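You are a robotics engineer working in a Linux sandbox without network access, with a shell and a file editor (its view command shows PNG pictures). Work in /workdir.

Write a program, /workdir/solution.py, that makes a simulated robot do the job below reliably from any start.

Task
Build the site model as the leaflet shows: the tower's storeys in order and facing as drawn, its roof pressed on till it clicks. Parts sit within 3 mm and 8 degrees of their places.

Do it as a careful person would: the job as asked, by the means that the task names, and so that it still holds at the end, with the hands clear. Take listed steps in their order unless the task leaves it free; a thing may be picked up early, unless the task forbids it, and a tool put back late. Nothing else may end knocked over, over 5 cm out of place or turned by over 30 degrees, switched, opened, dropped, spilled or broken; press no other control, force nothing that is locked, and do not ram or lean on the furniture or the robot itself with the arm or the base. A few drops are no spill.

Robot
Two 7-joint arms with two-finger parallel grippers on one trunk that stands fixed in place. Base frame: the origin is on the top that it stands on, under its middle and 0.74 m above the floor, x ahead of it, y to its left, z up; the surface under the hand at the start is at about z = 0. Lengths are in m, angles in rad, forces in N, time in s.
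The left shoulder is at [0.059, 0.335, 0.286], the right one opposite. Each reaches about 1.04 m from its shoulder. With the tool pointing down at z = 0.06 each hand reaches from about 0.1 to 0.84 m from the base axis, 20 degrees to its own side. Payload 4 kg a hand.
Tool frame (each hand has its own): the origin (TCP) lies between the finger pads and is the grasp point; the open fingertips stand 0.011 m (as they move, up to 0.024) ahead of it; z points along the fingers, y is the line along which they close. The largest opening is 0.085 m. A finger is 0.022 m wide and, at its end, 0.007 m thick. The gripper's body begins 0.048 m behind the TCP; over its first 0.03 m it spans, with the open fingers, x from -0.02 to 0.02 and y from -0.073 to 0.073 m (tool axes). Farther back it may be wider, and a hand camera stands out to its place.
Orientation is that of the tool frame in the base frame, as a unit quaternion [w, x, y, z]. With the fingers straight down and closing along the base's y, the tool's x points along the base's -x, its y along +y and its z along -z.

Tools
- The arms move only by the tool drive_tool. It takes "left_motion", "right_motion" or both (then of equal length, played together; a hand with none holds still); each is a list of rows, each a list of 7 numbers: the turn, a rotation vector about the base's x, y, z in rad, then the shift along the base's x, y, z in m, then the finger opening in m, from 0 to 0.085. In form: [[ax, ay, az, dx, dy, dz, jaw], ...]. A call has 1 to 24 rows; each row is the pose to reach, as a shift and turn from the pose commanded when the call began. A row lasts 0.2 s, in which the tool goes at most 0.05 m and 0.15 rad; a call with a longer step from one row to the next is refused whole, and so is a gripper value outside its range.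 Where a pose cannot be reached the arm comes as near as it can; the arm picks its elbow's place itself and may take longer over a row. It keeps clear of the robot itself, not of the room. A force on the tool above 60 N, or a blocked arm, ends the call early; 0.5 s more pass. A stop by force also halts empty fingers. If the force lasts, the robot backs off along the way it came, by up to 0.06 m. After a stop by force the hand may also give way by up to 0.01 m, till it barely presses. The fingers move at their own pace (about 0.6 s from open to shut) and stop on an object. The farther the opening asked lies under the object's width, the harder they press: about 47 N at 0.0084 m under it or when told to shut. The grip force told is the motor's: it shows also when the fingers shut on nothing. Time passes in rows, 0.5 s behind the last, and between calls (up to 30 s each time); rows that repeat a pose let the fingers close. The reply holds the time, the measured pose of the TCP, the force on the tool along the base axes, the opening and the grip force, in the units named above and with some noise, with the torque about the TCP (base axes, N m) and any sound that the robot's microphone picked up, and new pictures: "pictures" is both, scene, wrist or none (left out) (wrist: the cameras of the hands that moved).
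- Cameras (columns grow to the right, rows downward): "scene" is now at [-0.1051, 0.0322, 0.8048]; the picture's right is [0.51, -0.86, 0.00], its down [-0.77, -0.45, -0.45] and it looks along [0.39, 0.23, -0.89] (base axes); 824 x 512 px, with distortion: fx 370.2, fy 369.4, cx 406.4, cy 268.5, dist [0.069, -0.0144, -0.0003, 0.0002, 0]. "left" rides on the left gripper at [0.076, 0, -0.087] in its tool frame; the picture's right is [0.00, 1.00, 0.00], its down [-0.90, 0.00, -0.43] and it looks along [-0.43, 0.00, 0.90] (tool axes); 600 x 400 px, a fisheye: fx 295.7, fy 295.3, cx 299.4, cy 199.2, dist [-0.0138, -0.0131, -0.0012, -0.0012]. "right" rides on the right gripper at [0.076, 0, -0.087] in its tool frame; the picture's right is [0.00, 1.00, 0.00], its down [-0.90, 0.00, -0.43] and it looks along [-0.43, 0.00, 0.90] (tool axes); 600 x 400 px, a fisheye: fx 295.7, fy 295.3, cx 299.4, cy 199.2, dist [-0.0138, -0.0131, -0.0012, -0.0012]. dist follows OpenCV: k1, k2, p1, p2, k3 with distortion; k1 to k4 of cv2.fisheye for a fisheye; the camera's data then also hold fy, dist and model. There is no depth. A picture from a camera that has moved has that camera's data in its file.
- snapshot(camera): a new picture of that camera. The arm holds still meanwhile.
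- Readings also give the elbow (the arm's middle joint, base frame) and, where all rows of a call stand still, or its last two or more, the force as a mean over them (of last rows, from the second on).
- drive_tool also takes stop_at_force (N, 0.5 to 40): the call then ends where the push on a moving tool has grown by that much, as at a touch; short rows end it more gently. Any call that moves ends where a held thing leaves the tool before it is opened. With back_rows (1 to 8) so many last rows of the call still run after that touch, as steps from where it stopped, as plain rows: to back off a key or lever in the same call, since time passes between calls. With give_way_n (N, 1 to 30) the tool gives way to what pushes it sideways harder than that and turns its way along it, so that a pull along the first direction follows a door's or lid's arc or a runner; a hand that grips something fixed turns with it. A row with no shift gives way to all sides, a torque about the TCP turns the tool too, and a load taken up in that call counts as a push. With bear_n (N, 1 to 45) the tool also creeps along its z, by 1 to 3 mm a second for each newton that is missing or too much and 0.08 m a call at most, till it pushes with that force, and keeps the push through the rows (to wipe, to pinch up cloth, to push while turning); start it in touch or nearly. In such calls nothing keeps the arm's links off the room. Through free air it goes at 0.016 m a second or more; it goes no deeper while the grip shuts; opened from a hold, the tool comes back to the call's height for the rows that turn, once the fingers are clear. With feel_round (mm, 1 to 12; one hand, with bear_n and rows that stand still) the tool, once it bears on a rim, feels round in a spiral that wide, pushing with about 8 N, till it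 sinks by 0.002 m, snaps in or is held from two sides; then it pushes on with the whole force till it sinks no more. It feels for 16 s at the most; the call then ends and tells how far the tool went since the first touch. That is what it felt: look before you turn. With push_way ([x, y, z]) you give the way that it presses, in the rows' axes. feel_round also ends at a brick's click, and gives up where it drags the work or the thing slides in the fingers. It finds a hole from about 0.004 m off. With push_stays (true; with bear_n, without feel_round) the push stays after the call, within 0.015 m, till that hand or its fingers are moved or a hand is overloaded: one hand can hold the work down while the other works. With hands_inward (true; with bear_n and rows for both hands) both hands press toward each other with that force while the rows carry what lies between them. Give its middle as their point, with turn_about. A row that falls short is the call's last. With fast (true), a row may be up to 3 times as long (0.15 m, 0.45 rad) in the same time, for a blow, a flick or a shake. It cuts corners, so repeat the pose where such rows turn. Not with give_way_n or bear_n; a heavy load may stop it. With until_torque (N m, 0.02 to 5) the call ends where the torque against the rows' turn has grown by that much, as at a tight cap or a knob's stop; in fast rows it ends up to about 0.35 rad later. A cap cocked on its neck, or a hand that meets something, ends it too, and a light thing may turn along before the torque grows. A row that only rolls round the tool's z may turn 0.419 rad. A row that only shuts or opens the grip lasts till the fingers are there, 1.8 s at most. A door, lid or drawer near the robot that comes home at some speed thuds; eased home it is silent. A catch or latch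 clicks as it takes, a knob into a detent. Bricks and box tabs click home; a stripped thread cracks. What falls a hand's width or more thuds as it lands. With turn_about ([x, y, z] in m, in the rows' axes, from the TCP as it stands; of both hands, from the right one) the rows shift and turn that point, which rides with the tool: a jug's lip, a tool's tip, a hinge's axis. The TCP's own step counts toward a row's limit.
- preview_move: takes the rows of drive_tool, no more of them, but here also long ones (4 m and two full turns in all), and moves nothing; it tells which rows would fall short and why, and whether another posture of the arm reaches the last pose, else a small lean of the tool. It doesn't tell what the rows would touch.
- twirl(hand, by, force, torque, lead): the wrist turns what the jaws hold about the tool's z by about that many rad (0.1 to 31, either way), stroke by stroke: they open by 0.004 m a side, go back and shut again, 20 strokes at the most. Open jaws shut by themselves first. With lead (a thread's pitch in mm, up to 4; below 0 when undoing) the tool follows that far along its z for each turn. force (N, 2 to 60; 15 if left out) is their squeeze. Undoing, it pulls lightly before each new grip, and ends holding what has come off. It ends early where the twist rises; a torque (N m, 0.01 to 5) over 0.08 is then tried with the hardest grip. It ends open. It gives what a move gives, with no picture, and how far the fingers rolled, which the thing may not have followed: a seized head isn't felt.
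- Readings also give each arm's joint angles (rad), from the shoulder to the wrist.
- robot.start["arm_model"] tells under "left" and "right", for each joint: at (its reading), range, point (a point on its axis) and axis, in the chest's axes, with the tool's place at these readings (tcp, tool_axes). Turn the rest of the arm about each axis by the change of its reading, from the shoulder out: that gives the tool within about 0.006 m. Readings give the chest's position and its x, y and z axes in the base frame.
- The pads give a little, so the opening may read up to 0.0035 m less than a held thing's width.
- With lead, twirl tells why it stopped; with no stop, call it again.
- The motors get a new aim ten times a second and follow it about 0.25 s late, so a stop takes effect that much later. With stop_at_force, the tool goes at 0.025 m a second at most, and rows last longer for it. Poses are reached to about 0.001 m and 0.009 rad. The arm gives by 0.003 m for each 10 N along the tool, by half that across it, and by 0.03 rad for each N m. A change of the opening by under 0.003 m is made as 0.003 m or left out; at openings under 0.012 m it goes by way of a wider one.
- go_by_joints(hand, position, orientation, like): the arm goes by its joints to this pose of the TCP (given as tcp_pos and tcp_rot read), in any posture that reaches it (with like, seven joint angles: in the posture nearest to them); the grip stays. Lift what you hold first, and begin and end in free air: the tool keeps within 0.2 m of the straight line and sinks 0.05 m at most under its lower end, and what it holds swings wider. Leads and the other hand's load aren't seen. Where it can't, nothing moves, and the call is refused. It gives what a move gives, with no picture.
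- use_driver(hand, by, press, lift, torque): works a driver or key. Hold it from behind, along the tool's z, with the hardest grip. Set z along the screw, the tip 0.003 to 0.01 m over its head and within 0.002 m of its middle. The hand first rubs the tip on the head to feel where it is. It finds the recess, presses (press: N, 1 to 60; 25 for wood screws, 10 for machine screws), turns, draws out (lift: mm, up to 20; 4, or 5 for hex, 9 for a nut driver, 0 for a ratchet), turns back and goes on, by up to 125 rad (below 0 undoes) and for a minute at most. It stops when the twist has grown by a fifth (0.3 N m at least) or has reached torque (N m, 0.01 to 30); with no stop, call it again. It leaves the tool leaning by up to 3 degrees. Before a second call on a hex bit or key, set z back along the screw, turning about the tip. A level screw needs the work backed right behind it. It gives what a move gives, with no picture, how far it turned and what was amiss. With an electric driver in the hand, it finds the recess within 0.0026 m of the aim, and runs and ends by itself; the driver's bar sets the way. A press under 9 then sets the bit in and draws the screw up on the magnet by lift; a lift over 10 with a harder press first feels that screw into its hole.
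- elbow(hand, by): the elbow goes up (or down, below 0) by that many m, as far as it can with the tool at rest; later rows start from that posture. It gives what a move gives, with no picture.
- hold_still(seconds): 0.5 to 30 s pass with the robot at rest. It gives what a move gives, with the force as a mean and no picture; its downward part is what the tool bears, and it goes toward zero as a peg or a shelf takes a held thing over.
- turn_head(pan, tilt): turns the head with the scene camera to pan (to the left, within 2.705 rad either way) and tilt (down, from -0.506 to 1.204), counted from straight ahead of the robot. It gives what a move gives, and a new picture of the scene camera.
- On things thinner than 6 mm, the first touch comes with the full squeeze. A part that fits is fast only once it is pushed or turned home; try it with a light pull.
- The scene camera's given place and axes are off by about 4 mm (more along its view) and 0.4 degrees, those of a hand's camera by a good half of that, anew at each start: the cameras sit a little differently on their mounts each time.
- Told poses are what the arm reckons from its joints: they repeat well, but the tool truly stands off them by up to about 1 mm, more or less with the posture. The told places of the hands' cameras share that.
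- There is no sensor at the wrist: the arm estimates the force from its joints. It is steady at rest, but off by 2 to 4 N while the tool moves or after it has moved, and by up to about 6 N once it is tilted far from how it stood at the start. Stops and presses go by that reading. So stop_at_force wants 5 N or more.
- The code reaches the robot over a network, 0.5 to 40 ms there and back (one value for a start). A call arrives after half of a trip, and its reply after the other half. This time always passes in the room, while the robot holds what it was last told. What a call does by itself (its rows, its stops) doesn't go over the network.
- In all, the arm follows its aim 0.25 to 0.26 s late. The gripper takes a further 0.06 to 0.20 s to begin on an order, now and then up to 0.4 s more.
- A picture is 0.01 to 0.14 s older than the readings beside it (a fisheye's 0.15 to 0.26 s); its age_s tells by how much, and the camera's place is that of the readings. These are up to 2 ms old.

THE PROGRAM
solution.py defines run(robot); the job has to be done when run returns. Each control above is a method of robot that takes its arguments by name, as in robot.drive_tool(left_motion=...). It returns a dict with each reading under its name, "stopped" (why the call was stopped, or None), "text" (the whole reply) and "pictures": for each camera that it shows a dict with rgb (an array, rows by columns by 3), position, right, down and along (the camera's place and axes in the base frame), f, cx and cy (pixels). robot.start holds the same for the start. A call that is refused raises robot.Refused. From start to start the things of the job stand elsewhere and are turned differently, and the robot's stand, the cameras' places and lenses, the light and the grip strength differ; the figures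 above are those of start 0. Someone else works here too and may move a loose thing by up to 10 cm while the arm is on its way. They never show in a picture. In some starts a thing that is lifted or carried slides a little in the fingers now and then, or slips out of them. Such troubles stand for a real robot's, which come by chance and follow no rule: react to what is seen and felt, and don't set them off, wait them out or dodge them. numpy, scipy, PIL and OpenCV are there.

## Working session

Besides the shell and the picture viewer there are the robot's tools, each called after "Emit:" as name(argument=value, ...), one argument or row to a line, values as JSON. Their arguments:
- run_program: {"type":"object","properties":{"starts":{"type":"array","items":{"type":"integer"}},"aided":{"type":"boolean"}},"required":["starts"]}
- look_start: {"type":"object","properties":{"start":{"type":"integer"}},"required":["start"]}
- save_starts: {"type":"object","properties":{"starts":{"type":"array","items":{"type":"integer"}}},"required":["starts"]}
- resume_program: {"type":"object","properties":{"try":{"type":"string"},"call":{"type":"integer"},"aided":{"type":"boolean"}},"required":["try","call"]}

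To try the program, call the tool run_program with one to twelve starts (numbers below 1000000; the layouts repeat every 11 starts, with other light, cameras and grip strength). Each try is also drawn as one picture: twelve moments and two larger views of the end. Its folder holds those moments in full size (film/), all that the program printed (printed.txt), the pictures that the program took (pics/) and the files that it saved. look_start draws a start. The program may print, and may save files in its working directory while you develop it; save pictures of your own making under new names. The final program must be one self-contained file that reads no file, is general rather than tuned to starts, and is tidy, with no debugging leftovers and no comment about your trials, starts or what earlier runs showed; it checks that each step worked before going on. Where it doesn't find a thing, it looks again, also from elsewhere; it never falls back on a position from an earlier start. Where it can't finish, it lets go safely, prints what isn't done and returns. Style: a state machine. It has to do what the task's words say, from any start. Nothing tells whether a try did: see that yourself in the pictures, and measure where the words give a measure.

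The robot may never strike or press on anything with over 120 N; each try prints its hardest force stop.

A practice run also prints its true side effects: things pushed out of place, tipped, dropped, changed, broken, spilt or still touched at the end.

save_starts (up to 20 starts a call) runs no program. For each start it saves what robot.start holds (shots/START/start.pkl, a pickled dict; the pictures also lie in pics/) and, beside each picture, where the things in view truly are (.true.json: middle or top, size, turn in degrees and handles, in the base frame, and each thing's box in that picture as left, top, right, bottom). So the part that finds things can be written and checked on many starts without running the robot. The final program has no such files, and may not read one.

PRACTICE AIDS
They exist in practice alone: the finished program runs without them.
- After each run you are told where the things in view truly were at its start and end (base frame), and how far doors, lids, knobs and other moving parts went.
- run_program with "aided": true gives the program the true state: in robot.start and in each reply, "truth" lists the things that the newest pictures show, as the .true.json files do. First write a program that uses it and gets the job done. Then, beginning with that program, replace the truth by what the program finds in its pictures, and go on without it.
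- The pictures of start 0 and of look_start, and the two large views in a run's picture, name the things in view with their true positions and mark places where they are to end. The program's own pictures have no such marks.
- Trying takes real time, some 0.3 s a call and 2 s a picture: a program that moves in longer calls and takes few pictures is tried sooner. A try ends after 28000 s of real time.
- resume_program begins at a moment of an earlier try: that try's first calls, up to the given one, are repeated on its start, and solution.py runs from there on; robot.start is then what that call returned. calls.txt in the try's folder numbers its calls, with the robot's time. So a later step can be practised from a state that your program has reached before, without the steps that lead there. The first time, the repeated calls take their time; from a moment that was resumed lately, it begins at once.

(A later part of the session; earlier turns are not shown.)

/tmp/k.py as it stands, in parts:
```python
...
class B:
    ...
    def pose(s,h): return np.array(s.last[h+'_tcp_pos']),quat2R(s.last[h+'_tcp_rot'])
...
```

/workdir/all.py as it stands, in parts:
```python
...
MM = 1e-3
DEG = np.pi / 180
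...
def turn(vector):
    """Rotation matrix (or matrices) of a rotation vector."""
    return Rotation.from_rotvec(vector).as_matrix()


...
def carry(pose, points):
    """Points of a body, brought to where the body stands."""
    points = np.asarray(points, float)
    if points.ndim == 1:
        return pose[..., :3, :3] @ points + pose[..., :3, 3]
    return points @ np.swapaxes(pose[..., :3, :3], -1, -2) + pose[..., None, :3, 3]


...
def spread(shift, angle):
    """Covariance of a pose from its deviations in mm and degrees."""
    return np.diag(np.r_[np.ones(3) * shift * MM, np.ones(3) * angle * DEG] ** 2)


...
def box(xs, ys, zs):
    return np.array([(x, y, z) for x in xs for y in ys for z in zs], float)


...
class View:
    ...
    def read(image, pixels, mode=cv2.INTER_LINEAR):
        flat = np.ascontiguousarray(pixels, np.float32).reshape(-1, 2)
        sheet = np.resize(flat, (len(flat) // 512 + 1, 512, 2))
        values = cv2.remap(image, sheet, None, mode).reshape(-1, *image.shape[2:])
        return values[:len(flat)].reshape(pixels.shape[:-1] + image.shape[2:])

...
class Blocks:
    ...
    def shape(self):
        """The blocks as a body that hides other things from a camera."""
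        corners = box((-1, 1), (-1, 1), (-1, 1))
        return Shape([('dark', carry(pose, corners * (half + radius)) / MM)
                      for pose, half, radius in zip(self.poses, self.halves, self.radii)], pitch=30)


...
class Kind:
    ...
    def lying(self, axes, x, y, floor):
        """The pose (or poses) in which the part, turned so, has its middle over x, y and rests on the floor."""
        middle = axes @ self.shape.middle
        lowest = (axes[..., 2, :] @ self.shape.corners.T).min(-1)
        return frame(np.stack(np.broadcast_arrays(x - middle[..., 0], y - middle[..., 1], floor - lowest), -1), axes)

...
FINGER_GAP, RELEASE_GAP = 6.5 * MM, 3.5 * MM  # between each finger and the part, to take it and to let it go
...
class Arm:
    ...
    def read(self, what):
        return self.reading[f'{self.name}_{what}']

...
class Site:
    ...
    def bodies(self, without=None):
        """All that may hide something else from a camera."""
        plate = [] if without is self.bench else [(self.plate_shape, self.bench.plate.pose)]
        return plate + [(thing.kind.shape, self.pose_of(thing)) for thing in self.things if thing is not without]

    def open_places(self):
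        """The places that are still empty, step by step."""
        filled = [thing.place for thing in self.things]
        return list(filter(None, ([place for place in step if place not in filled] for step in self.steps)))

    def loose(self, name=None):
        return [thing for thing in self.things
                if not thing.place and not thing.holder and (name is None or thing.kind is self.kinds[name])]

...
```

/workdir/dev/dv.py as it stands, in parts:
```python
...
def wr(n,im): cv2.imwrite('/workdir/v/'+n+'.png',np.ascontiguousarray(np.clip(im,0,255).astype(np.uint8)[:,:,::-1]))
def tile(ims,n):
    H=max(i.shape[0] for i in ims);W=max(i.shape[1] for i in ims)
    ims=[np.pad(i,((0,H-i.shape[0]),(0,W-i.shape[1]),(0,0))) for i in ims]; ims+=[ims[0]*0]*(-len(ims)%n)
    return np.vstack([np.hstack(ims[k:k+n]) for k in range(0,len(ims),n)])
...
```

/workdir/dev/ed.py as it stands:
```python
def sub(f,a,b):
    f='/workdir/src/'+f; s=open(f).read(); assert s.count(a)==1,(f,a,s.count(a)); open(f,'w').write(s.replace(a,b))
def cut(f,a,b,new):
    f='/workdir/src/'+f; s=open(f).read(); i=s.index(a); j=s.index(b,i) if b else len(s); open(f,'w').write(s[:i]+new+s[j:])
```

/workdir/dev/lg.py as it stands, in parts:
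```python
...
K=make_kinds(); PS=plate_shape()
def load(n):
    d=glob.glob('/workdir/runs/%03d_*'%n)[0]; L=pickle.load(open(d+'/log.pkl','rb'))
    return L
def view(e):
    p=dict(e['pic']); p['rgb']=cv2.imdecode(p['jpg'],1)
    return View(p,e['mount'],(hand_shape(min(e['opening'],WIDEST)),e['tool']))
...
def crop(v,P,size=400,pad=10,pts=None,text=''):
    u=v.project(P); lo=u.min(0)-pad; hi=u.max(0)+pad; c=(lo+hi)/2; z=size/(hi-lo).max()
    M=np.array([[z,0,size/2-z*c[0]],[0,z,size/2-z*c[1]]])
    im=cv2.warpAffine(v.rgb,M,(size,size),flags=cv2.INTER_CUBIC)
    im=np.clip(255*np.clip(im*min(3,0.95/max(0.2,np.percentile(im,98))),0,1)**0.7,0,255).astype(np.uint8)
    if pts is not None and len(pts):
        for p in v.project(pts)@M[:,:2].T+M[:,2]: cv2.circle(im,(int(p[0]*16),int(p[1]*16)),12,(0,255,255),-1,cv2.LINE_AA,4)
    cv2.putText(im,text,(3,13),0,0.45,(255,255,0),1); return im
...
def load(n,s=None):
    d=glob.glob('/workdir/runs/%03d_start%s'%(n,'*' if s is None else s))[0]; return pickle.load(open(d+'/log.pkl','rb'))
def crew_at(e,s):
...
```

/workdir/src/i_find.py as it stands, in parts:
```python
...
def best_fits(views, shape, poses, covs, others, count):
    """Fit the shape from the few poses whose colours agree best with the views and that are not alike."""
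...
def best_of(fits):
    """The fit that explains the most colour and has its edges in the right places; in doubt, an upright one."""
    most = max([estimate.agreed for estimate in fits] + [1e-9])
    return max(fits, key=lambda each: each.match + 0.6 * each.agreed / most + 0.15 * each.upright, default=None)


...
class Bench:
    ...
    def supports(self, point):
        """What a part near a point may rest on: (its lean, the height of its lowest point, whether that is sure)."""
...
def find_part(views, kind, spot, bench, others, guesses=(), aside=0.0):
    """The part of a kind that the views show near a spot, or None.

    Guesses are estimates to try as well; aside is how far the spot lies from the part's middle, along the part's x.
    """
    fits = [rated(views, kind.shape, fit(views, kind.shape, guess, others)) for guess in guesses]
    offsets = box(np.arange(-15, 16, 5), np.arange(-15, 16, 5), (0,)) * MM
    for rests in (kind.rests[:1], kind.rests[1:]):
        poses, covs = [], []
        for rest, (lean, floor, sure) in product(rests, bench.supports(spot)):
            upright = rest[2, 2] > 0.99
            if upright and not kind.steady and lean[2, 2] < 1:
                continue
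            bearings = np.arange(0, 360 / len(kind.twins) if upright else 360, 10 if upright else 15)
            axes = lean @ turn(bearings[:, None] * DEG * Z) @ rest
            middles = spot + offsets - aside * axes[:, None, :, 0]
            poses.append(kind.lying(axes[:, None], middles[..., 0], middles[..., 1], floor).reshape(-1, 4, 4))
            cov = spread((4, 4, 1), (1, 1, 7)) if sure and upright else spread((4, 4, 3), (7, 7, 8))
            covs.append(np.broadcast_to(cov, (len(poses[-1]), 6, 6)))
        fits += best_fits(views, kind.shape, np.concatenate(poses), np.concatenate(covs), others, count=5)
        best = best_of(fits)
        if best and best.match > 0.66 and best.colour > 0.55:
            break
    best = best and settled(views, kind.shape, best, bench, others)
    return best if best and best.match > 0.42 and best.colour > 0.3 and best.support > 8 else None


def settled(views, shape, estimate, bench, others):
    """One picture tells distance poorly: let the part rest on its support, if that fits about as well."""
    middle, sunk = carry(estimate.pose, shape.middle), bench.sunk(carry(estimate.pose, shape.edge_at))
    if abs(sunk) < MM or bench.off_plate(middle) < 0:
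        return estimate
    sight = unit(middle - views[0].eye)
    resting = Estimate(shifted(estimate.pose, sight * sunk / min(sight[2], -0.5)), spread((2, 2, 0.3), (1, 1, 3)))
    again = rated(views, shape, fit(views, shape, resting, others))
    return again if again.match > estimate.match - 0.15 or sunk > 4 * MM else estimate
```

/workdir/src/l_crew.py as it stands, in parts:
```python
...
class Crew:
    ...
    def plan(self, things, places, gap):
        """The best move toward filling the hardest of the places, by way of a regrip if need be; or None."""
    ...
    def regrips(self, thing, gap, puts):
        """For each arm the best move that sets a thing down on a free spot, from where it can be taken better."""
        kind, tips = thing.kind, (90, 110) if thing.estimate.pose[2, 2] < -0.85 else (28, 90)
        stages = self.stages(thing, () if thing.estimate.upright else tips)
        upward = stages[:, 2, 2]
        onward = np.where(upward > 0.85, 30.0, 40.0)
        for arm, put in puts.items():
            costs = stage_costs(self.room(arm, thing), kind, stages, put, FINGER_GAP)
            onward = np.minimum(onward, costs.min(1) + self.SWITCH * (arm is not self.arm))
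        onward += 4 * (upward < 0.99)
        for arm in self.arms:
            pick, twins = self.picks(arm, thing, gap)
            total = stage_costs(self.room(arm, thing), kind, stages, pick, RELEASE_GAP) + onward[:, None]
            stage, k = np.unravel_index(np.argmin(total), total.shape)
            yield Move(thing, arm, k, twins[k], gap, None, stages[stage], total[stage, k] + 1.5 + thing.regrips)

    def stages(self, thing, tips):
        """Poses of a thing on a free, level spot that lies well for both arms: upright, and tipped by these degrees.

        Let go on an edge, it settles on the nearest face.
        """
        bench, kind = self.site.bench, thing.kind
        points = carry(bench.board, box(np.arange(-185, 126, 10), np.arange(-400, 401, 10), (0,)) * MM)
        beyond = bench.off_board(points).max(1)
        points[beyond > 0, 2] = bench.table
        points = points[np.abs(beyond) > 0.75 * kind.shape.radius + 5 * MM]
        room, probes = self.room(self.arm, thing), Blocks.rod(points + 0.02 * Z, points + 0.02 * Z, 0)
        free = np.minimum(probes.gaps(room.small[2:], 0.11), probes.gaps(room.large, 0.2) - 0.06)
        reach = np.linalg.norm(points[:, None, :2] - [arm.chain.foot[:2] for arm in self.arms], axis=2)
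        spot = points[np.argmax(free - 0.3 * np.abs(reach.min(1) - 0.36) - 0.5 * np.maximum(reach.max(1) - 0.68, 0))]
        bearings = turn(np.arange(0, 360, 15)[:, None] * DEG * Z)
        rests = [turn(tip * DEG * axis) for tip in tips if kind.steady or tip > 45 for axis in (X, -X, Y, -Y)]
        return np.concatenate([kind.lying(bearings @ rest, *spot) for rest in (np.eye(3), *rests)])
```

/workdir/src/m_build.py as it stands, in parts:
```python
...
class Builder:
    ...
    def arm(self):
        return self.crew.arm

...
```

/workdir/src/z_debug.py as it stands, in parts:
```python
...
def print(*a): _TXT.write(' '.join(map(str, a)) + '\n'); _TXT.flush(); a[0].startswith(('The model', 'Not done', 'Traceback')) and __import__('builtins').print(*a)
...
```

Emit:
run_program(
  starts=[198,199,200,201,202,203,204,205,206,207,208],
  aided=true,
)

```text
start 198: the program ran to its end; ended at 580 s after 301 calls; force stops 0; side effects: none; picture: runs/037_start198/film.png
truly, at the start (base frame, m): orange storey block middle [0.454, 0.495, 0.018], turned -25.0 degrees; white storey block middle [0.038, 0.484, 0.011], turned 36.0 degrees; teal storey block middle [0.14, 0.466, 0.011], turned -33.0 degrees; white storey block middle [0.292, 0.484, 0.019], turned 8.0 degrees; blue storey block middle [0.358, 0.645, 0.017], turned -61.0 degrees; market hall middle [0.419, 0.177, 0.027], turned 14.0 degrees; planetarium dome middle [0.181, -0.014, 0.026], turned -174.0 degrees; foot bridge middle [0.414, 0.329, 0.017], turned -85.0 degrees; model tree middle [0.218, 0.095, 0.032], turned -82.0 degrees; model tree middle [0.111, 0.169, 0.024], turned 159.0 degrees; model tree middle [0.158, 0.088, 0.024], turned 121.0 degrees; tower roof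 middle [0.229, 0.621, 0.025], turned 172.0 degrees; site model leaflet middle [0.602, 0.044, 0.133], turned -88.0 degrees; control board leaflet middle [0.622, 0.525, 0.133], turned -90.0 degrees; site plate middle [0.286, 0.3, 0.077], turned -90.0 degrees; model kit board middle [0.323, 0.3, 0.009], turned -90.0 degrees
truly, at the end (base frame, m): orange storey block middle [0.308, 0.357, 0.04], turned -90.0 degrees; white storey block middle [0.038, 0.484, 0.011], turned 36.0 degrees; teal storey block middle [0.486, 0.515, 0.011], turned 28.0 degrees; white storey block middle [0.308, 0.346, 0.062], turned -90.0 degrees; blue storey block middle [0.358, 0.645, 0.017], turned -61.0 degrees; market hall middle [0.332, 0.234, 0.048], turned -90.0 degrees; planetarium dome middle [0.242, 0.215, 0.05], turned 150.0 degrees; foot bridge middle [0.241, 0.296, 0.048], turned -90.0 degrees; model tree middle [0.23, 0.358, 0.053], turned 162.0 degrees; model tree middle [0.281, 0.26, 0.053], turned -171.0 degrees; model tree middle [0.229, 0.401, 0.053], turned -45.0 degrees; tower roof middle [0.229, 0.621, 0.025], turned 172.0 degrees
Not done: teal storey, white storey, blue storey, roof

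start 199: the program ran to its end; ended at 653 s after 376 calls; force stops 0; side effects: none; picture: runs/037_start199/film.png
truly, at the start (base frame, m): orange storey block middle [0.446, 0.342, 0.019], turned 109.0 degrees; white storey block middle [0.191, 0.508, 0.018], turned -79.0 degrees; teal storey block middle [0.07, 0.437, 0.011], turned -29.0 degrees; white storey block middle [0.369, 0.511, 0.019], turned 45.0 degrees; blue storey block middle [0.273, 0.623, 0.019], turned 136.0 degrees; market hall middle [0.471, 0.235, 0.023], turned -12.0 degrees; planetarium dome middle [0.42, -0.044, 0.026], turned -154.0 degrees; foot bridge middle [0.457, 0.11, 0.015], turned -37.0 degrees; model tree middle [0.236, 0.034, 0.032], turned -139.0 degrees; model tree middle [0.115, 0.259, 0.024], turned 105.0 degrees; model tree middle [0.153, 0.178, 0.024], turned 4.0 degrees; tower roof middle [0.436, 0.639, 0.023], turned 133.0 degrees; site model leaflet middle [0.622, 0.075, 0.133], turned -90.0 degrees; site plate middle [0.286, 0.3, 0.077], turned -90.0 degrees; model kit board middle [0.323, 0.3, 0.009], turned -90.0 degrees
truly, at the end (base frame, m): orange storey block middle [0.308, 0.357, 0.04], turned 90.0 degrees; white storey block middle [0.308, 0.346, 0.106], turned -90.0 degrees; teal storey block middle [0.308, 0.368, 0.084], turned 90.0 degrees; white storey block middle [0.308, 0.346, 0.062], turned -90.0 degrees; blue storey block middle [0.308, 0.368, 0.128], turned 90.0 degrees; market hall middle [0.332, 0.234, 0.048], turned 90.0 degrees; planetarium dome middle [0.243, 0.215, 0.05], turned 90.0 degrees; foot bridge middle [0.241, 0.296, 0.048], turned 90.0 degrees; model tree middle [0.281, 0.26, 0.053], turned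 45.0 degrees; model tree middle [0.23, 0.359, 0.053], turned 59.0 degrees; model tree middle [0.23, 0.4, 0.053], turned -51.0 degrees; tower roof middle [0.308, 0.357, 0.157], turned -90.0 degrees
The model is built.

start 200: the program ran to its end; ended at 392 s after 171 calls; force stops 0; side effects: none; picture: runs/037_start200/film.png
truly, at the start (base frame, m): orange storey block middle [0.329, -0.168, 0.019], turned -90.0 degrees; white storey block middle [0.23, -0.145, 0.019], turned -47.0 degrees; teal storey block middle [0.01, -0.168, 0.011], turned 127.0 degrees; white storey block middle [0.406, -0.159, 0.017], turned 71.0 degrees; blue storey block middle [0.374, -0.035, 0.019], turned -90.0 degrees; market hall middle [0.376, -0.316, 0.027], turned 3.0 degrees; planetarium dome middle [0.356, -0.636, 0.029], turned -162.0 degrees; foot bridge middle [0.387, -0.392, 0.017], turned 28.0 degrees; model tree middle [0.062, -0.494, 0.024], turned 102.0 degrees; model tree middle [0.17, -0.589, 0.032], turned 141.0 degrees; model tree middle [-0.02, -0.429, 0.024], turned 134.0 degrees; tower roof middle [0.183, -0.002, 0.021], turned -94.0 degrees; control board leaflet middle [0.572, -0.125, 0.133], turned -90.0 degrees; site model leaflet middle [0.559, -0.599, 0.133], turned -86.0 degrees; site plate middle [0.236, -0.35, 0.077], turned -90.0 degrees; model kit board middle [0.273, -0.35, 0.009], turned -90.0 degrees
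truly, at the end (base frame, m): orange storey block middle [0.329, -0.168, 0.019], turned -90.0 degrees; white storey block middle [0.23, -0.145, 0.019], turned -47.0 degrees; teal storey block middle [0.01, -0.168, 0.011], turned 127.0 degrees; white storey block middle [0.406, -0.159, 0.017], turned 71.0 degrees; blue storey block middle [0.374, -0.035, 0.019], turned -90.0 degrees; market hall middle [0.342, -0.369, 0.038], turned -28.0 degrees; planetarium dome middle [0.356, -0.636, 0.029], turned -162.0 degrees; foot bridge middle [0.387, -0.392, 0.017], turned 28.0 degrees; model tree middle [0.062, -0.494, 0.024], turned 102.0 degrees; model tree middle [0.17, -0.589, 0.032], turned 141.0 degrees; model tree middle [-0.02, -0.429, 0.024], turned 134.0 degrees; tower roof middle [0.183, -0.002, 0.021], turned -94.0 degrees; drop off tray middle [0.458, 0.27, 0.03], turned -90.0 degrees
Not done: hall, dome, bridge, tree, tree, tree, orange storey, white storey, teal storey, white storey, blue storey, roof

start 201: the program ran to its end; ended at 757 s after 404 calls; force stops 0; side effects: none; picture: runs/037_start201/film.png
truly, at the start (base frame, m): orange storey block middle [0.466, -0.235, 0.016], turned 94.0 degrees; white storey block middle [0.247, -0.12, 0.019], turned 61.0 degrees; teal storey block middle [0.073, -0.155, 0.011], turned 89.0 degrees; white storey block middle [0.477, -0.317, 0.011], turned 78.0 degrees; blue storey block middle [0.202, 0.038, 0.017], turned 79.0 degrees; market hall middle [0.459, -0.421, 0.025], turned -139.0 degrees; planetarium dome middle [0.182, -0.639, 0.025], turned -158.0 degrees; foot bridge middle [0.349, -0.497, 0.017], turned -74.0 degrees; model tree middle [0.074, -0.407, 0.024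], turned 118.0 degrees; model tree middle [0.118, -0.218, 0.024], turned 131.0 degrees; model tree middle [0.248, -0.474, 0.032], turned 157.0 degrees; tower roof middle [0.421, -0.018, 0.025], turned -120.0 degrees; control board leaflet middle [0.622, -0.075, 0.133], turned -90.0 degrees; site model leaflet middle [0.624, -0.519, 0.133], turned -90.0 degrees; site plate middle [0.286, -0.3, 0.077], turned -90.0 degrees; model kit board middle [0.323, -0.3, 0.009], turned -90.0 degrees
truly, at the end (base frame, m): orange storey block middle [0.308, -0.243, 0.04], turned -90.0 degrees; white storey block middle [0.308, -0.253, 0.062], turned -90.0 degrees; teal storey block middle [0.308, -0.232, 0.084], turned 90.0 degrees; white storey block middle [0.308, -0.254, 0.106], turned -90.0 degrees; blue storey block middle [0.309, -0.232, 0.128], turned 90.0 degrees; market hall middle [0.332, -0.365, 0.048], turned 90.0 degrees; planetarium dome middle [0.243, -0.385, 0.05], turned 89.0 degrees; foot bridge middle [0.241, -0.303, 0.048], turned 90.0 degrees; model tree middle [0.23, -0.199, 0.053], turned -61.0 degrees; model tree middle [0.281, -0.34, 0.053], turned 166.0 degrees; model tree middle [0.23, -0.242, 0.053], turned -157.0 degrees; tower roof middle [0.308, -0.243, 0.157], turned 90.0 degrees
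The model is built.

start 202: the program ran to its end; ended at 736 s after 430 calls; force stops 0; side effects: none; picture: runs/037_start202/film.png
truly, at the start (base frame, m): orange storey block middle [0.422, -0.05, 0.019], turned -33.0 degrees; white storey block middle [0.04, -0.117, 0.011], turned -36.0 degrees; teal storey block middle [0.251, -0.006, 0.019], turned 107.0 degrees; white storey block middle [0.44, -0.128, 0.019], turned 2.0 degrees; blue storey block middle [0.463, 0.041, 0.017], turned 126.0 degrees; market hall middle [0.46, -0.269, 0.025], turned 139.0 degrees; planetarium dome middle [0.369, -0.495, 0.029], turned -19.0 degrees; foot bridge middle [0.452, -0.406, 0.016], turned 1.0 degrees; model tree middle [0.118, -0.444, 0.024], turned -146.0 degrees; model tree middle [0.153, -0.24, 0.024], turned -130.0 degrees; model tree middle [0.251, -0.471, 0.032], turned 13.0 degrees; tower roof middle [0.412, 0.14, 0.022], turned 178.0 degrees; site model leaflet middle [0.622, -0.425, 0.133], turned -90.0 degrees; control board leaflet middle [0.622, 0.025, 0.133], turned -90.0 degrees; collect tray middle [0.508, -0.82, 0.03], turned -90.0 degrees; site plate middle [0.286, -0.2, 0.077], turned -90.0 degrees
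truly, at the end (base frame, m): orange storey block middle [0.308, -0.143, 0.04], turned -90.0 degrees; white storey block middle [0.308, -0.154, 0.062], turned -90.0 degrees; teal storey block middle [0.308, -0.132, 0.084], turned 90.0 degrees; white storey block middle [0.308, -0.154, 0.106], turned -89.0 degrees; blue storey block middle [0.308, -0.133, 0.128], turned 90.0 degrees; market hall middle [0.332, -0.266, 0.048], turned -90.0 degrees; planetarium dome middle [0.243, -0.285, 0.05], turned -30.0 degrees; foot bridge middle [0.241, -0.204, 0.048], turned -90.0 degrees; model tree middle [0.23, -0.1, 0.053], turned 8.0 degrees; model tree middle [0.23, -0.142, 0.053], turned -97.0 degrees; model tree middle [0.282, -0.24, 0.053], turned 44.0 degrees; tower roof middle [0.308, -0.143, 0.157], turned 90.0 degrees
The model is built.

start 203: the program ran to its end; ended at 548 s after 317 calls; force stops 0; side effects: none; picture: runs/037_start203/film.png
truly, at the start (base frame, m): orange storey block middle [0.457, 0.38, 0.018], turned 124.0 degrees; white storey block middle [0.125, 0.468, 0.011], turned -71.0 degrees; teal storey block middle [0.264, 0.583, 0.019], turned -154.0 degrees; white storey block middle [0.342, 0.473, 0.019], turned -136.0 degrees; blue storey block middle [0.434, 0.538, 0.019], turned 44.0 degrees; market hall middle [0.417, 0.181, 0.027], turned -100.0 degrees; planetarium dome middle [0.254, -0.046, 0.026], turned -96.0 degrees; foot bridge middle [0.431, 0.085, 0.017], turned 126.0 degrees; model tree middle [0.233, 0.035, 0.032], turned 153.0 degrees; model tree middle [0.125, 0.259, 0.024], turned 124.0 degrees; model tree middle [0.166, 0.201, 0.024], turned -96.0 degrees; tower roof middle [0.38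, 0.637, 0.024], turned 115.0 degrees; site model leaflet middle [0.585, 0.081, 0.133], turned -90.0 degrees; control board leaflet middle [0.622, 0.525, 0.133], turned -90.0 degrees; model kit board middle [0.323, 0.3, 0.009], turned -90.0 degrees; site plate middle [0.286, 0.3, 0.077], turned -90.0 degrees
truly, at the end (base frame, m): orange storey block middle [0.307, 0.357, 0.04], turned -90.0 degrees; white storey block middle [0.308, 0.346, 0.106], turned -90.0 degrees; teal storey block middle [0.307, 0.368, 0.084], turned 90.0 degrees; white storey block middle [0.307, 0.346, 0.062], turned -90.0 degrees; blue storey block middle [0.307, 0.368, 0.128], turned 90.0 degrees; market hall middle [0.331, 0.234, 0.048], turned -90.0 degrees; planetarium dome middle [0.242, 0.215, 0.05], turned 150.0 degrees; foot bridge middle [0.241, 0.296, 0.048], turned 90.0 degrees; model tree middle [0.281, 0.26, 0.053], turned 133.0 degrees; model tree middle [0.23, 0.358, 0.053], turned 79.0 degrees; model tree middle [0.229, 0.4, 0.053], turned -166.0 degrees; tower roof middle [0.308, 0.357, 0.157], turned -90.0 degrees
The model is built.

start 204: the program ran to its end; ended at 665 s after 389 calls; force stops 0; side effects: none; picture: runs/037_start204/film.png
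truly, at the start (base frame, m): orange storey block middle [0.411, 0.321, 0.019], turned 178.0 degrees; white storey block middle [0.095, 0.485, 0.011], turned 22.0 degrees; teal storey block middle [0.11, 0.414, 0.011], turned 4.0 degrees; white storey block middle [0.41, 0.469, 0.019], turned -163.0 degrees; blue storey block middle [0.317, 0.642, 0.017], turned 68.0 degrees; market hall middle [0.434, 0.25, 0.027], turned 172.0 degrees; planetarium dome middle [0.457, -0.009, 0.027], turned -17.0 degrees; foot bridge middle [0.43, 0.153, 0.017], turned 56.0 degrees; model tree middle [0.163, 0.359, 0.024], turned 122.0 degrees; model tree middle [0.142, 0.254, 0.024], turned -74.0 degrees; model tree middle [0.188, 0.065, 0.024], turned 13.0 degrees; tower roof middle [0.42, 0.562, 0.025], turned -152.0 degrees; control board leaflet middle [0.622, 0.525, 0.133], turned -90.0 degrees; site model leaflet middle [0.622, 0.075, 0.133], turned -90.0 degrees; site plate middle [0.286, 0.3, 0.077], turned -90.0 degrees; model kit board middle [0.323, 0.3, 0.009], turned -90.0 degrees
truly, at the end (base frame, m): orange storey block middle [0.308, 0.357, 0.04], turned -90.0 degrees; white storey block middle [0.308, 0.346, 0.106], turned -90.0 degrees; teal storey block middle [0.309, 0.368, 0.084], turned 90.0 degrees; white storey block middle [0.308, 0.346, 0.062], turned -90.0 degrees; blue storey block middle [0.308, 0.368, 0.128], turned 90.0 degrees; market hall middle [0.332, 0.234, 0.048], turned 90.0 degrees; planetarium dome middle [0.243, 0.216, 0.05], turned 150.0 degrees; foot bridge middle [0.241, 0.297, 0.048], turned -90.0 degrees; model tree middle [0.23, 0.358, 0.053], turned 77.0 degrees; model tree middle [0.281, 0.261, 0.053], turned -38.0 degrees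; model tree middle [0.23, 0.401, 0.053], turned -107.0 degrees; tower roof middle [0.308, 0.357, 0.157], turned 90.0 degrees
The model is built.

start 205: the program ran to its end; ended at 795 s after 435 calls; force stops 0; side effects: none; picture: runs/037_start205/film.png
truly, at the start (base frame, m): orange storey block middle [0.441, 0.32, 0.019], turned 178.0 degrees; white storey block middle [0.19, 0.561, 0.018], turned -122.0 degrees; teal storey block middle [0.216, 0.454, 0.019], turned 2.0 degrees; white storey block middle [0.299, 0.481, 0.019], turned -90.0 degrees; blue storey block middle [0.436, 0.569, 0.019], turned 111.0 degrees; market hall middle [0.455, 0.15, 0.025], turned -116.0 degrees; planetarium dome middle [0.426, 0.054, 0.029], turned -146.0 degrees; foot bridge middle [0.423, 0.239, 0.017], turned -111.0 degrees; model tree middle [0.124, 0.269, 0.024], turned -84.0 degrees; model tree middle [0.122, 0.155, 0.024], turned -6.0 degrees; model tree middle [0.038, 0.204, 0.024], turned -57.0 degrees; tower roof middle [0.363, 0.625, 0.025], turned 25.0 degrees; site model leaflet middle [0.617, 0.083, 0.133], turned -89.0 degrees; control board leaflet middle [0.622, 0.525, 0.133], turned -90.0 degrees; site plate middle [0.286, 0.3, 0.077], turned -90.0 degrees; model kit board middle [0.323, 0.3, 0.009], turned -90.0 degrees
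truly, at the end (base frame, m): orange storey block middle [0.308, 0.357, 0.04], turned -90.0 degrees; white storey block middle [0.308, 0.346, 0.106], turned -90.0 degrees; teal storey block middle [0.308, 0.368, 0.084], turned 90.0 degrees; white storey block middle [0.308, 0.347, 0.062], turned -90.0 degrees; blue storey block middle [0.308, 0.369, 0.128], turned 90.0 degrees; market hall middle [0.332, 0.235, 0.048], turned 90.0 degrees; planetarium dome middle [0.243, 0.216, 0.05], turned 90.0 degrees; foot bridge middle [0.242, 0.296, 0.048], turned -90.0 degrees; model tree middle [0.23, 0.359, 0.053], turned -130.0 degrees; model tree middle [0.23, 0.4, 0.053], turned 103.0 degrees; model tree middle [0.281, 0.26, 0.053], turned 19.0 degrees; tower roof middle [0.308, 0.357, 0.157], turned -90.0 degrees
The model is built.

start 206: the program ran to its end; ended at 569 s after 332 calls; force stops 0; side effects: none; picture: runs/037_start206/film.png
truly, at the start (base frame, m): orange storey block middle [0.43, -0.103, 0.019], turned -92.0 degrees; white storey block middle [0.044, -0.187, 0.011], turned 14.0 degrees; teal storey block middle [0.238, -0.057, 0.019], turned -88.0 degrees; white storey block middle [0.466, -0.175, 0.016], turned -13.0 degrees; blue storey block middle [0.323, -0.049, 0.019], turned 71.0 degrees; market hall middle [0.478, -0.372, 0.019], turned 88.0 degrees; planetarium dome middle [0.354, -0.622, 0.029], turned -109.0 degrees; foot bridge middle [0.414, -0.46, 0.017], turned -156.0 degrees; model tree middle [0.14, -0.312, 0.024], turned -12.0 degrees; model tree middle [0.201, -0.493, 0.032], turned 177.0 degrees; model tree middle [0.277, -0.575, 0.032], turned 73.0 degrees; tower roof middle [0.406, 0.01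, 0.025], turned 107.0 degrees; site model leaflet middle [0.618, -0.557, 0.133], turned -89.0 degrees; control board leaflet middle [0.622, -0.075, 0.133], turned -90.0 degrees; model kit board middle [0.323, -0.3, 0.009], turned -90.0 degrees; site plate middle [0.286, -0.3, 0.077], turned -90.0 degrees
truly, at the end (base frame, m): orange storey block middle [0.309, -0.244, 0.04], turned -90.0 degrees; white storey block middle [0.308, -0.254, 0.106], turned -90.0 degrees; teal storey block middle [0.309, -0.233, 0.084], turned 90.0 degrees; white storey block middle [0.308, -0.255, 0.062], turned -90.0 degrees; blue storey block middle [0.308, -0.233, 0.128], turned 90.0 degrees; market hall middle [0.332, -0.366, 0.048], turned 90.0 degrees; planetarium dome middle [0.243, -0.385, 0.05], turned 30.0 degrees; foot bridge middle [0.241, -0.304, 0.048], turned 90.0 degrees; model tree middle [0.281, -0.341, 0.053], turned 112.0 degrees; model tree middle [0.23, -0.243, 0.053], turned -118.0 degrees; model tree middle [0.231, -0.201, 0.053], turned 62.0 degrees; tower roof middle [0.308, -0.244, 0.157], turned 90.0 degrees
The model is built.

start 207: the program ran to its end; ended at 677 s after 389 calls; force stops 0; side effects: none; picture: runs/037_start207/film.png
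truly, at the start (base frame, m): orange storey block middle [0.388, -0.082, 0.019], turned -73.0 degrees; white storey block middle [0.118, -0.213, 0.011], turned -83.0 degrees; teal storey block middle [0.227, -0.119, 0.019], turned -90.0 degrees; white storey block middle [0.466, -0.207, 0.016], turned -69.0 degrees; blue storey block middle [0.302, -0.039, 0.019], turned 173.0 degrees; market hall middle [0.359, -0.512, 0.027], turned 155.0 degrees; planetarium dome middle [0.285, -0.601, 0.029], turned -47.0 degrees; foot bridge middle [0.447, -0.405, 0.017], turned 98.0 degrees; model tree middle [0.117, -0.394, 0.024], turned -21.0 degrees; model tree middle [0.15, -0.323, 0.024], turned 111.0 degrees; model tree middle [0.269, -0.52, 0.032], turned 107.0 degrees; tower roof middle [0.401, 0.006, 0.025], turned 100.0 degrees; site model leaflet middle [0.615, -0.547, 0.133], turned -89.0 degrees; control board leaflet middle [0.622, -0.075, 0.133], turned -90.0 degrees; collect tray middle [0.508, -0.92, 0.03], turned -90.0 degrees
truly, at the end (base frame, m): orange storey block middle [0.308, -0.244, 0.04], turned 90.0 degrees; white storey block middle [0.308, -0.255, 0.106], turned -90.0 degrees; teal storey block middle [0.308, -0.233, 0.084], turned 91.0 degrees; white storey block middle [0.308, -0.255, 0.062], turned -90.0 degrees; blue storey block middle [0.308, -0.232, 0.128], turned 90.0 degrees; market hall middle [0.332, -0.367, 0.048], turned -90.0 degrees; planetarium dome middle [0.243, -0.385, 0.05], turned -90.0 degrees; foot bridge middle [0.241, -0.305, 0.048], turned 90.0 degrees; model tree middle [0.23, -0.243, 0.053], turned 113.0 degrees; model tree middle [0.282, -0.341, 0.053], turned -121.0 degrees; model tree middle [0.23, -0.2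, 0.053], turned -44.0 degrees; tower roof middle [0.308, -0.243, 0.157], turned 90.0 degrees
The model is built.

start 208: the program ran to its end; ended at 781 s after 440 calls; force stops 0; side effects: none; picture: runs/037_start208/film.png
truly, at the start (base frame, m): orange storey block middle [0.371, -0.177, 0.019], turned -149.0 degrees; white storey block middle [0.089, -0.189, 0.011], turned 123.0 degrees; teal storey block middle [0.036, -0.115, 0.011], turned -179.0 degrees; white storey block middle [0.384, -0.28, 0.019], turned -65.0 degrees; blue storey block middle [0.222, -0.036, 0.019], turned 27.0 degrees; market hall middle [0.262, -0.548, 0.027], turned 124.0 degrees; planetarium dome middle [0.235, -0.693, 0.026], turned 17.0 degrees; foot bridge middle [0.406, -0.544, 0.015], turned -9.0 degrees; model tree middle [0.107, -0.262, 0.024], turned 100.0 degrees; model tree middle [0.196, -0.552, 0.032], turned -135.0 degrees; model tree middle [0.212, -0.624, 0.032], turned 170.0 degrees; tower roof middle [0.317, -0.028, 0.025], turned -123.0 degrees; site model leaflet middle [0.556, -0.581, 0.133], turned -90.0 degrees; control board leaflet middle [0.572, -0.125, 0.133], turned -90.0 degrees; collect tray middle [0.458, -0.97, 0.03], turned -90.0 degrees; model kit board middle [0.273, -0.35, 0.009], turned -90.0 degrees
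truly, at the end (base frame, m): orange storey block middle [0.259, -0.294, 0.04], turned 90.0 degrees; white storey block middle [0.258, -0.304, 0.106], turned -90.0 degrees; teal storey block middle [0.259, -0.283, 0.084], turned 90.0 degrees; white storey block middle [0.259, -0.304, 0.062], turned -89.0 degrees; blue storey block middle [0.258, -0.283, 0.128], turned 90.0 degrees; market hall middle [0.282, -0.416, 0.048], turned 90.0 degrees; planetarium dome middle [0.193, -0.436, 0.05], turned -151.0 degrees; foot bridge middle [0.191, -0.355, 0.048], turned -90.0 degrees; model tree middle [0.231, -0.39, 0.053], turned 86.0 degrees; model tree middle [0.18, -0.293, 0.053], turned -134.0 degrees; model tree middle [0.18, -0.251, 0.053], turned 113.0 degrees; tower roof middle [0.258, -0.293, 0.157], turned 90.0 degrees; drop off tray middle [0.458, 0.27, 0.03], turned -90.0 degrees
The model is built.
```

```bash
cd /workdir && for s in 198 200; do echo "== $s"; n=$(grep -n "FORCED\|slipped" runs/037_start$s/debug.txt | tail -1 | cut -d: -f1); tail -n +$((n-3)) runs/037_start$s/debug.txt | grep -v elbow | cut -c1-170 | head -34; done; grep -c leant runs/037_*/debug.txt | tr '\n' ' '
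```

```text
== 198
[378.5] carry_over (cpu 0.3)  q [ 0.4  0.4 -0.4  2.2  0.7  1.3  0.3]
    SLID inhand [ 4.16 -0.09  4.6   0.12  0.48 -0.09] m0.85 SLID
FORCED SLIP of teal at [308. 369. 176.]
carry_over: forced
[396.5] recover (cpu 0.8) lacking []
[404.6] choose (cpu 0.3) >>> teal left cost 4.8 w42 tilt -22 direct at [470. 512.  18.] up 0.98
[404.6] reach (cpu 1.3) m0.95 c0.93 q [-0.6  0.7  0.   1.6 -0.3  1.   1.8]
[408.1] choose (cpu 1.3) 
[408.1] examine (cpu 2.7) teal [486. 515.  12.] up -1.00 m0.88
[416.7] choose (cpu 3.0) 
nudge: there is no way to take the teal storey
[416.7] recover (cpu 0.3) lacking []
[428.2] choose (cpu 1.6) 
[428.2] examine (cpu 3.1) teal [486. 515.  12.] up -1.00 m0.87
[436.1] choose (cpu 2.7) 
nudge: there is no way to take the teal storey
[436.1] recover (cpu 0.3) lacking []
[446.1] choose (cpu 1.3) 
[446.1] examine (cpu 2.9) teal [486. 515.  12.] up -1.00 m0.86
[453.9] choose (cpu 2.7) 
nudge: there is no way to take the teal storey
[453.9] recover (cpu 0.3) lacking []
[463.6] choose (cpu 1.4) 
[463.6] examine (cpu 3.2) teal [486. 515.  12.] up -1.00 m0.85
[471.6] choose (cpu 3.1) 
nudge: there is no way to take the teal storey
[471.6] recover (cpu 0.3) lacking []
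[482.0] choose (cpu 1.6) 
[482.0] examine (cpu 3.3) teal [486. 515.  12.] up -1.00 m0.86
[490.0] choose (cpu 3.4) 
nudge: there is no way to take the teal storey
[490.0] recover (cpu 0.4) lacking []
[500.9] choose (cpu 1.6) 
[500.9] examine (cpu 3.5) teal [486. 515.  12.] up -1.00 m0.86
== 200
[ 37.3] reach (cpu 0.6) m0.93 c0.97 q [0.4 0.4 0.1 2.2 0.4 0.6 1. ]
    #9 confirm True [ 0.37  0.7   0.69  0.2   0.01 -0.15] m0.94 c1.02
[ 54.3] grip (cpu 0.2) opening 58.0 force 40
FORCED SLIP of yellow at [ 329. -382.  110.]
carry_over: forced
[ 65.4] recover (cpu 0.9) lacking []
[ 70.9] choose (cpu 0.3) >>> yellow right cost 4.7 w36 tilt 22 direct at [ 340. -365.   27.] up 1.00
the yellow part is not where it was
[ 70.9] reach (cpu 2.3) m0.42 c0.93 q [-0.1  0.6  0.2  2.  -0.2  1.  -0.1]
[ 78.0] choose (cpu 0.0) 
[ 78.0] search (cpu 0.8) lacking []
[ 85.4] choose (cpu 1.1) >>> yellow left cost 6.2 w36 tilt -15 direct at [ 347. -369.   27.] up 1.00
the yellow part is not where it was
[ 85.4] reach (cpu 5.4) m0.50 c0.94 q [ 1.3  1.2  0.3  0.6 -0.1  1.2 -0.6]
[111.0] choose (cpu 1.4) 
[111.0] examine (cpu 4.3) 
[127.1] choose (cpu 0.0) 
[127.1] search (cpu 1.5) lacking []
[132.9] choose (cpu 1.2) >>> yellow left cost 9.3 w36 tilt -15 direct at [ 347. -369.   27.] up 1.00
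the yellow part is not where it was
[132.9] reach (cpu 2.2) m0.48 c0.94 q [ 1.4  1.1  0.4  0.7 -0.2  1.2 -0.6]
[137.0] choose (cpu 1.6) 
[137.0] examine (cpu 4.3) 
[154.9] choose (cpu 0.0) 
[154.9] search (cpu 1.5) lacking []
[160.6] choose (cpu 1.2) >>> yellow right cost 10.1 w36 tilt 7 direct at [ 347. -369.   27.] up 1.00
the yellow part is not where it was
[160.6] reach (cpu 2.8) m0.49 c0.94 q [ 0.5  0.5  0.9  2.2 -0.6  0.8  0.3]
[171.9] choose (cpu 0.0) 
[171.9] search (cpu 0.9) lacking []
[180.7] choose (cpu 1.2) >>> yellow right cost 10.1 w36 tilt 0 STAGE [ 0.28 -0.06  0.01] at [ 345. -367.   27.] up 1.00
[180.7] reach (cpu 1.1) m0.44 c0.97 q [-0.2  0.4 -0.1  2.3  0.1  0.5  2.6]
[193.0] choose (cpu 1.2) >>> yellow left cost 10.2 w36 tilt 15 STAGE [ 0.28 -0.06  0.01] at [ 341. -371.   27.] up 1.00
the yellow part is not where it was
runs/037_start198/debug.txt:0 runs/037_start199/debug.txt:0 runs/037_start200/debug.txt:0 runs/037_start201/debug.txt:0 runs/037_start202/debug.txt:0 runs/037_start203/debug.txt:0 runs/037_start204/debug.txt:0 runs/037_start205/debug.txt:0 runs/037_start206/debug.txt:0 runs/037_start207/debug.txt:0 runs/037_start208/debug.txt:0 
```

```bash
cd /workdir && cat > dev/t3.py <<'E'
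exec(open('/workdir/dev/lg.py').read())
ims=[]
for s,c,name in ((198,(.486,.515,.011),'teal'),(200,(.342,-.369,.038),'hall')):
    L=load(37,s); c=np.array(c)
    k=[i for i,e in enumerate(L) if e['state']=='recover'][-1 if s==198 else 0]
    idx=range(k-3,k+1) if s==198 else range(k,k+8)
    for i in idx:
        e=L[i]; v=view(e)
        ims.append(crop(v,c+box((-.06,.06),(-.06,.06),(0,)),300,text='%d %s'%(i,e['state'])))
    print([t for t in L[idx[-1]]['truth'] if name in t['name']], L[k]['feet'], L[k]['board'][:3,3])
wr('a',tile(ims,4))
E
python3 dev/t3.py
```

```text
[{'name': 'teal storey block', 'centre': [0.486, 0.515, 0.011], 'size': [0.058, 0.042, 0.022], 'yaw': 28.0, 'tilt': 180, 'foot_top_z': [0.0, 0.022]}] [0.18 0.18 0.18 0.18 0.18 0.21 0.2  0.18 0.18 0.18 0.18] [0.32 0.3  0.01]
[{'name': 'market hall', 'centre': [0.342, -0.369, 0.038], 'size': [0.058, 0.036, 0.037], 'yaw': -28.0, 'tilt': 23, 'foot_top_z': [0.008, 0.068]}] [0.18 0.18 0.18 0.18 0.18 0.2  0.2  0.2  0.2  0.18 0.18] [ 0.27 -0.35  0.01]
```

View /workdir/v/a.png

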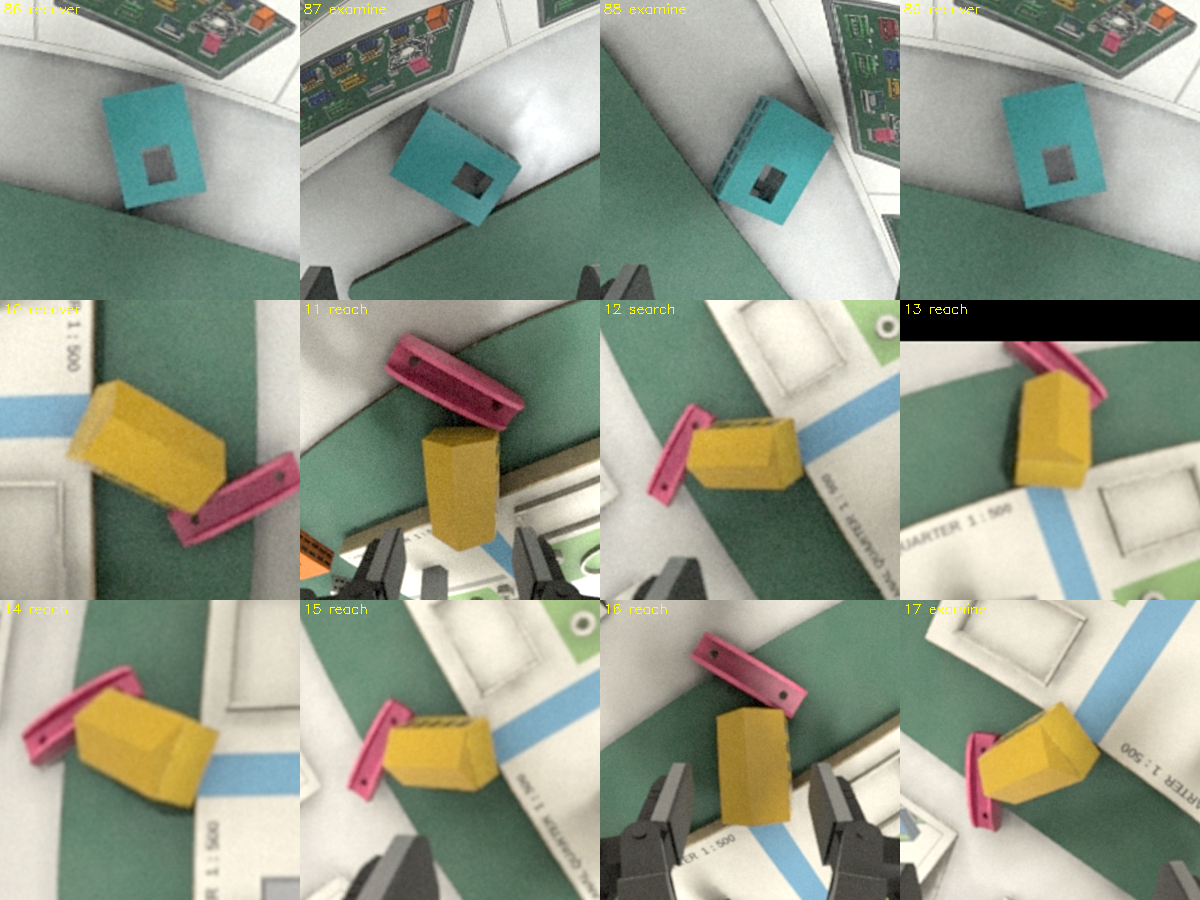

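```bash
cd /workdir && cp -r src /tmp/src_037 && python3 - <<'E'
exec(open('dev/ed.py').read())
sub('l_crew.py','''        onward = np.where(upward > 0.85, 30.0, 40.0)
''','''        onward = np.select([upward > 0.85, stages[:, 2, :3] @ thing.estimate.pose[2, :3] < 0.95], [30.0, 40.0], 60.0)
''')
sub('l_crew.py','''        """Poses of a thing on a free, level spot that lies well for both arms: upright, and tipped by these degrees.

        Let go on an edge, it settles on the nearest face.
        """''','''        """Poses of a thing on a free spot that lies well for both arms: upright, tipped by these degrees, or as it lies.

        Let go on an edge, it settles on the nearest face.
        """''')
sub('l_crew.py','''        return np.concatenate([kind.lying(bearings @ rest''','''        if not (thing.holder or thing.estimate.upright):
            rests.append(thing.estimate.pose[:3, :3])
        return np.concatenate([kind.lying(bearings @ rest''')
sub('i_find.py','''        if best and best.match > 0.66 and best.colour > 0.55:
            break
    best = best and settled''','''        if best and best.match > 0.66 and best.colour > 0.55:
            break
    else:
        best = best and propped(views, kind, best, bench, others)
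    best = best and settled''')
sub('i_find.py','''def settled(views''','''def propped(views, kind, estimate, bench, others):
    """A part that fits poorly at rest may lean on something: try it tilted all ways, and keep what fits much better."""
    random, count, best = np.random.default_rng(0), 1500, estimate
    for _ in range(3):
        if not 0.25 < best.match < 0.8 or best.colour < 0.4:
            break
        middle = carry(best.pose, kind.shape.middle)
        floors = random.choice([floor for _, floor, _ in bench.supports(middle)], count)
        axes = turn(random.normal(0, (18, 18, 10), (count, 3)) * DEG) @ best.pose[:3, :3]
        poses = kind.lying(axes, *random.normal(middle[:2], 5 * MM, (count, 2)).T, floors)
        covs = np.broadcast_to(spread((4, 4, 3), 7), (count, 6, 6))
        best = best_of([best] + best_fits(views, kind.shape, poses, covs, others, count=6))
    return best if best.match > estimate.match + 0.1 else estimate


def settled(views''')
E
cat > dev/t4.py <<'E'
exec(open('/workdir/dev/lg.py').read())
L=load(37,200)
C=crew_at(L[10],200); S=C.site; S.things=[t for t in S.things if t.name!='hall']
k=K['hall']
for i in range(10,30):
    v=view(L[i]); t0=time.process_time()
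    e=find_part([v],k,np.array([.345,-.367,.027]),S.bench,S.bodies())
    print(i,L[i]['state'],e and ((carry(e.pose,k.shape.middle)*1e3).round(),'tilt %d m%.2f c%.2f'%(np.degrees(np.arccos(e.pose[2,2])),e.match,e.colour)),'%.1f s'%(time.process_time()-t0))
L=load(37,198); C=crew_at(L[-1],198); S=C.site; t=S.loose('teal storey')[0]
for step in range(4):
    m=C.plan([t],S.open_places()[0],FINGER_GAP) or C.plan([t],S.open_places()[0],RELEASE_GAP)
    print(m and (m.arm.name,m.cost,m.place is not None,m.goal[:3,3],m.goal[2,2]))
    if not m or m.place: break
    t.estimate.pose=m.goal; t.regrips+=1
E
python3 dev/t4.py
```

```text
10 recover (array([ 342., -369.,   38.]), 'tilt 23 m0.91 c0.91') 1.1 s
11 reach None 2.0 s
12 search (array([ 342., -369.,   37.]), 'tilt 22 m0.95 c0.93') 1.1 s
13 reach (array([ 347., -371.,   34.]), 'tilt 13 m0.91 c0.95') 1.1 s
14 reach (array([ 345., -372.,   37.]), 'tilt 19 m0.84 c0.92') 1.0 s
15 reach (array([ 339., -374.,   31.]), 'tilt 153 m0.59 c0.81') 1.9 s
16 reach (array([ 343., -369.,   38.]), 'tilt 21 m0.82 c0.92') 1.5 s
17 examine (array([ 342., -367.,   38.]), 'tilt 22 m0.88 c0.85') 1.1 s
18 examine (array([ 341., -373.,   28.]), 'tilt 142 m0.59 c0.82') 1.7 s
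19 search (array([ 339., -371.,   31.]), 'tilt 156 m0.54 c0.78') 1.7 s
20 reach (array([ 344., -370.,   39.]), 'tilt 10 m0.63 c0.89') 1.9 s
21 examine (array([ 343., -369.,   38.]), 'tilt 21 m0.89 c0.91') 1.1 s
22 examine (array([ 341., -373.,   28.]), 'tilt 142 m0.47 c0.83') 1.7 s
23 search (array([ 339., -371.,   31.]), 'tilt 156 m0.54 c0.78') 1.7 s
24 reach (array([ 341., -367.,   37.]), 'tilt 18 m0.82 c0.93') 1.2 s
25 search (array([ 342., -369.,   38.]), 'tilt 22 m0.93 c0.92') 1.1 s
26 reach (array([ 342., -368.,   36.]), 'tilt 21 m0.67 c0.93') 1.9 s
27 reach (array([ 344., -369.,   38.]), 'tilt 22 m0.73 c0.64') 1.9 s
28 search (array([ 343., -369.,   38.]), 'tilt 22 m0.90 c0.90') 1.1 s
29 reach (array([ 325., -355.,   27.]), 'tilt 153 m0.53 c0.84') 2.1 s
('left', np.float64(69.3010253185348), False, array([0.33, 0.08, 0.03]), np.float64(-0.9999922824398585))
('left', np.float64(14.623863285572057), False, array([0.32, 0.07, 0.04]), np.float64(2.220446049250313e-16))
('left', np.float64(4.905159184545759), True, array([0.02, 0.07, 0.04]), np.float64(1.0))
```

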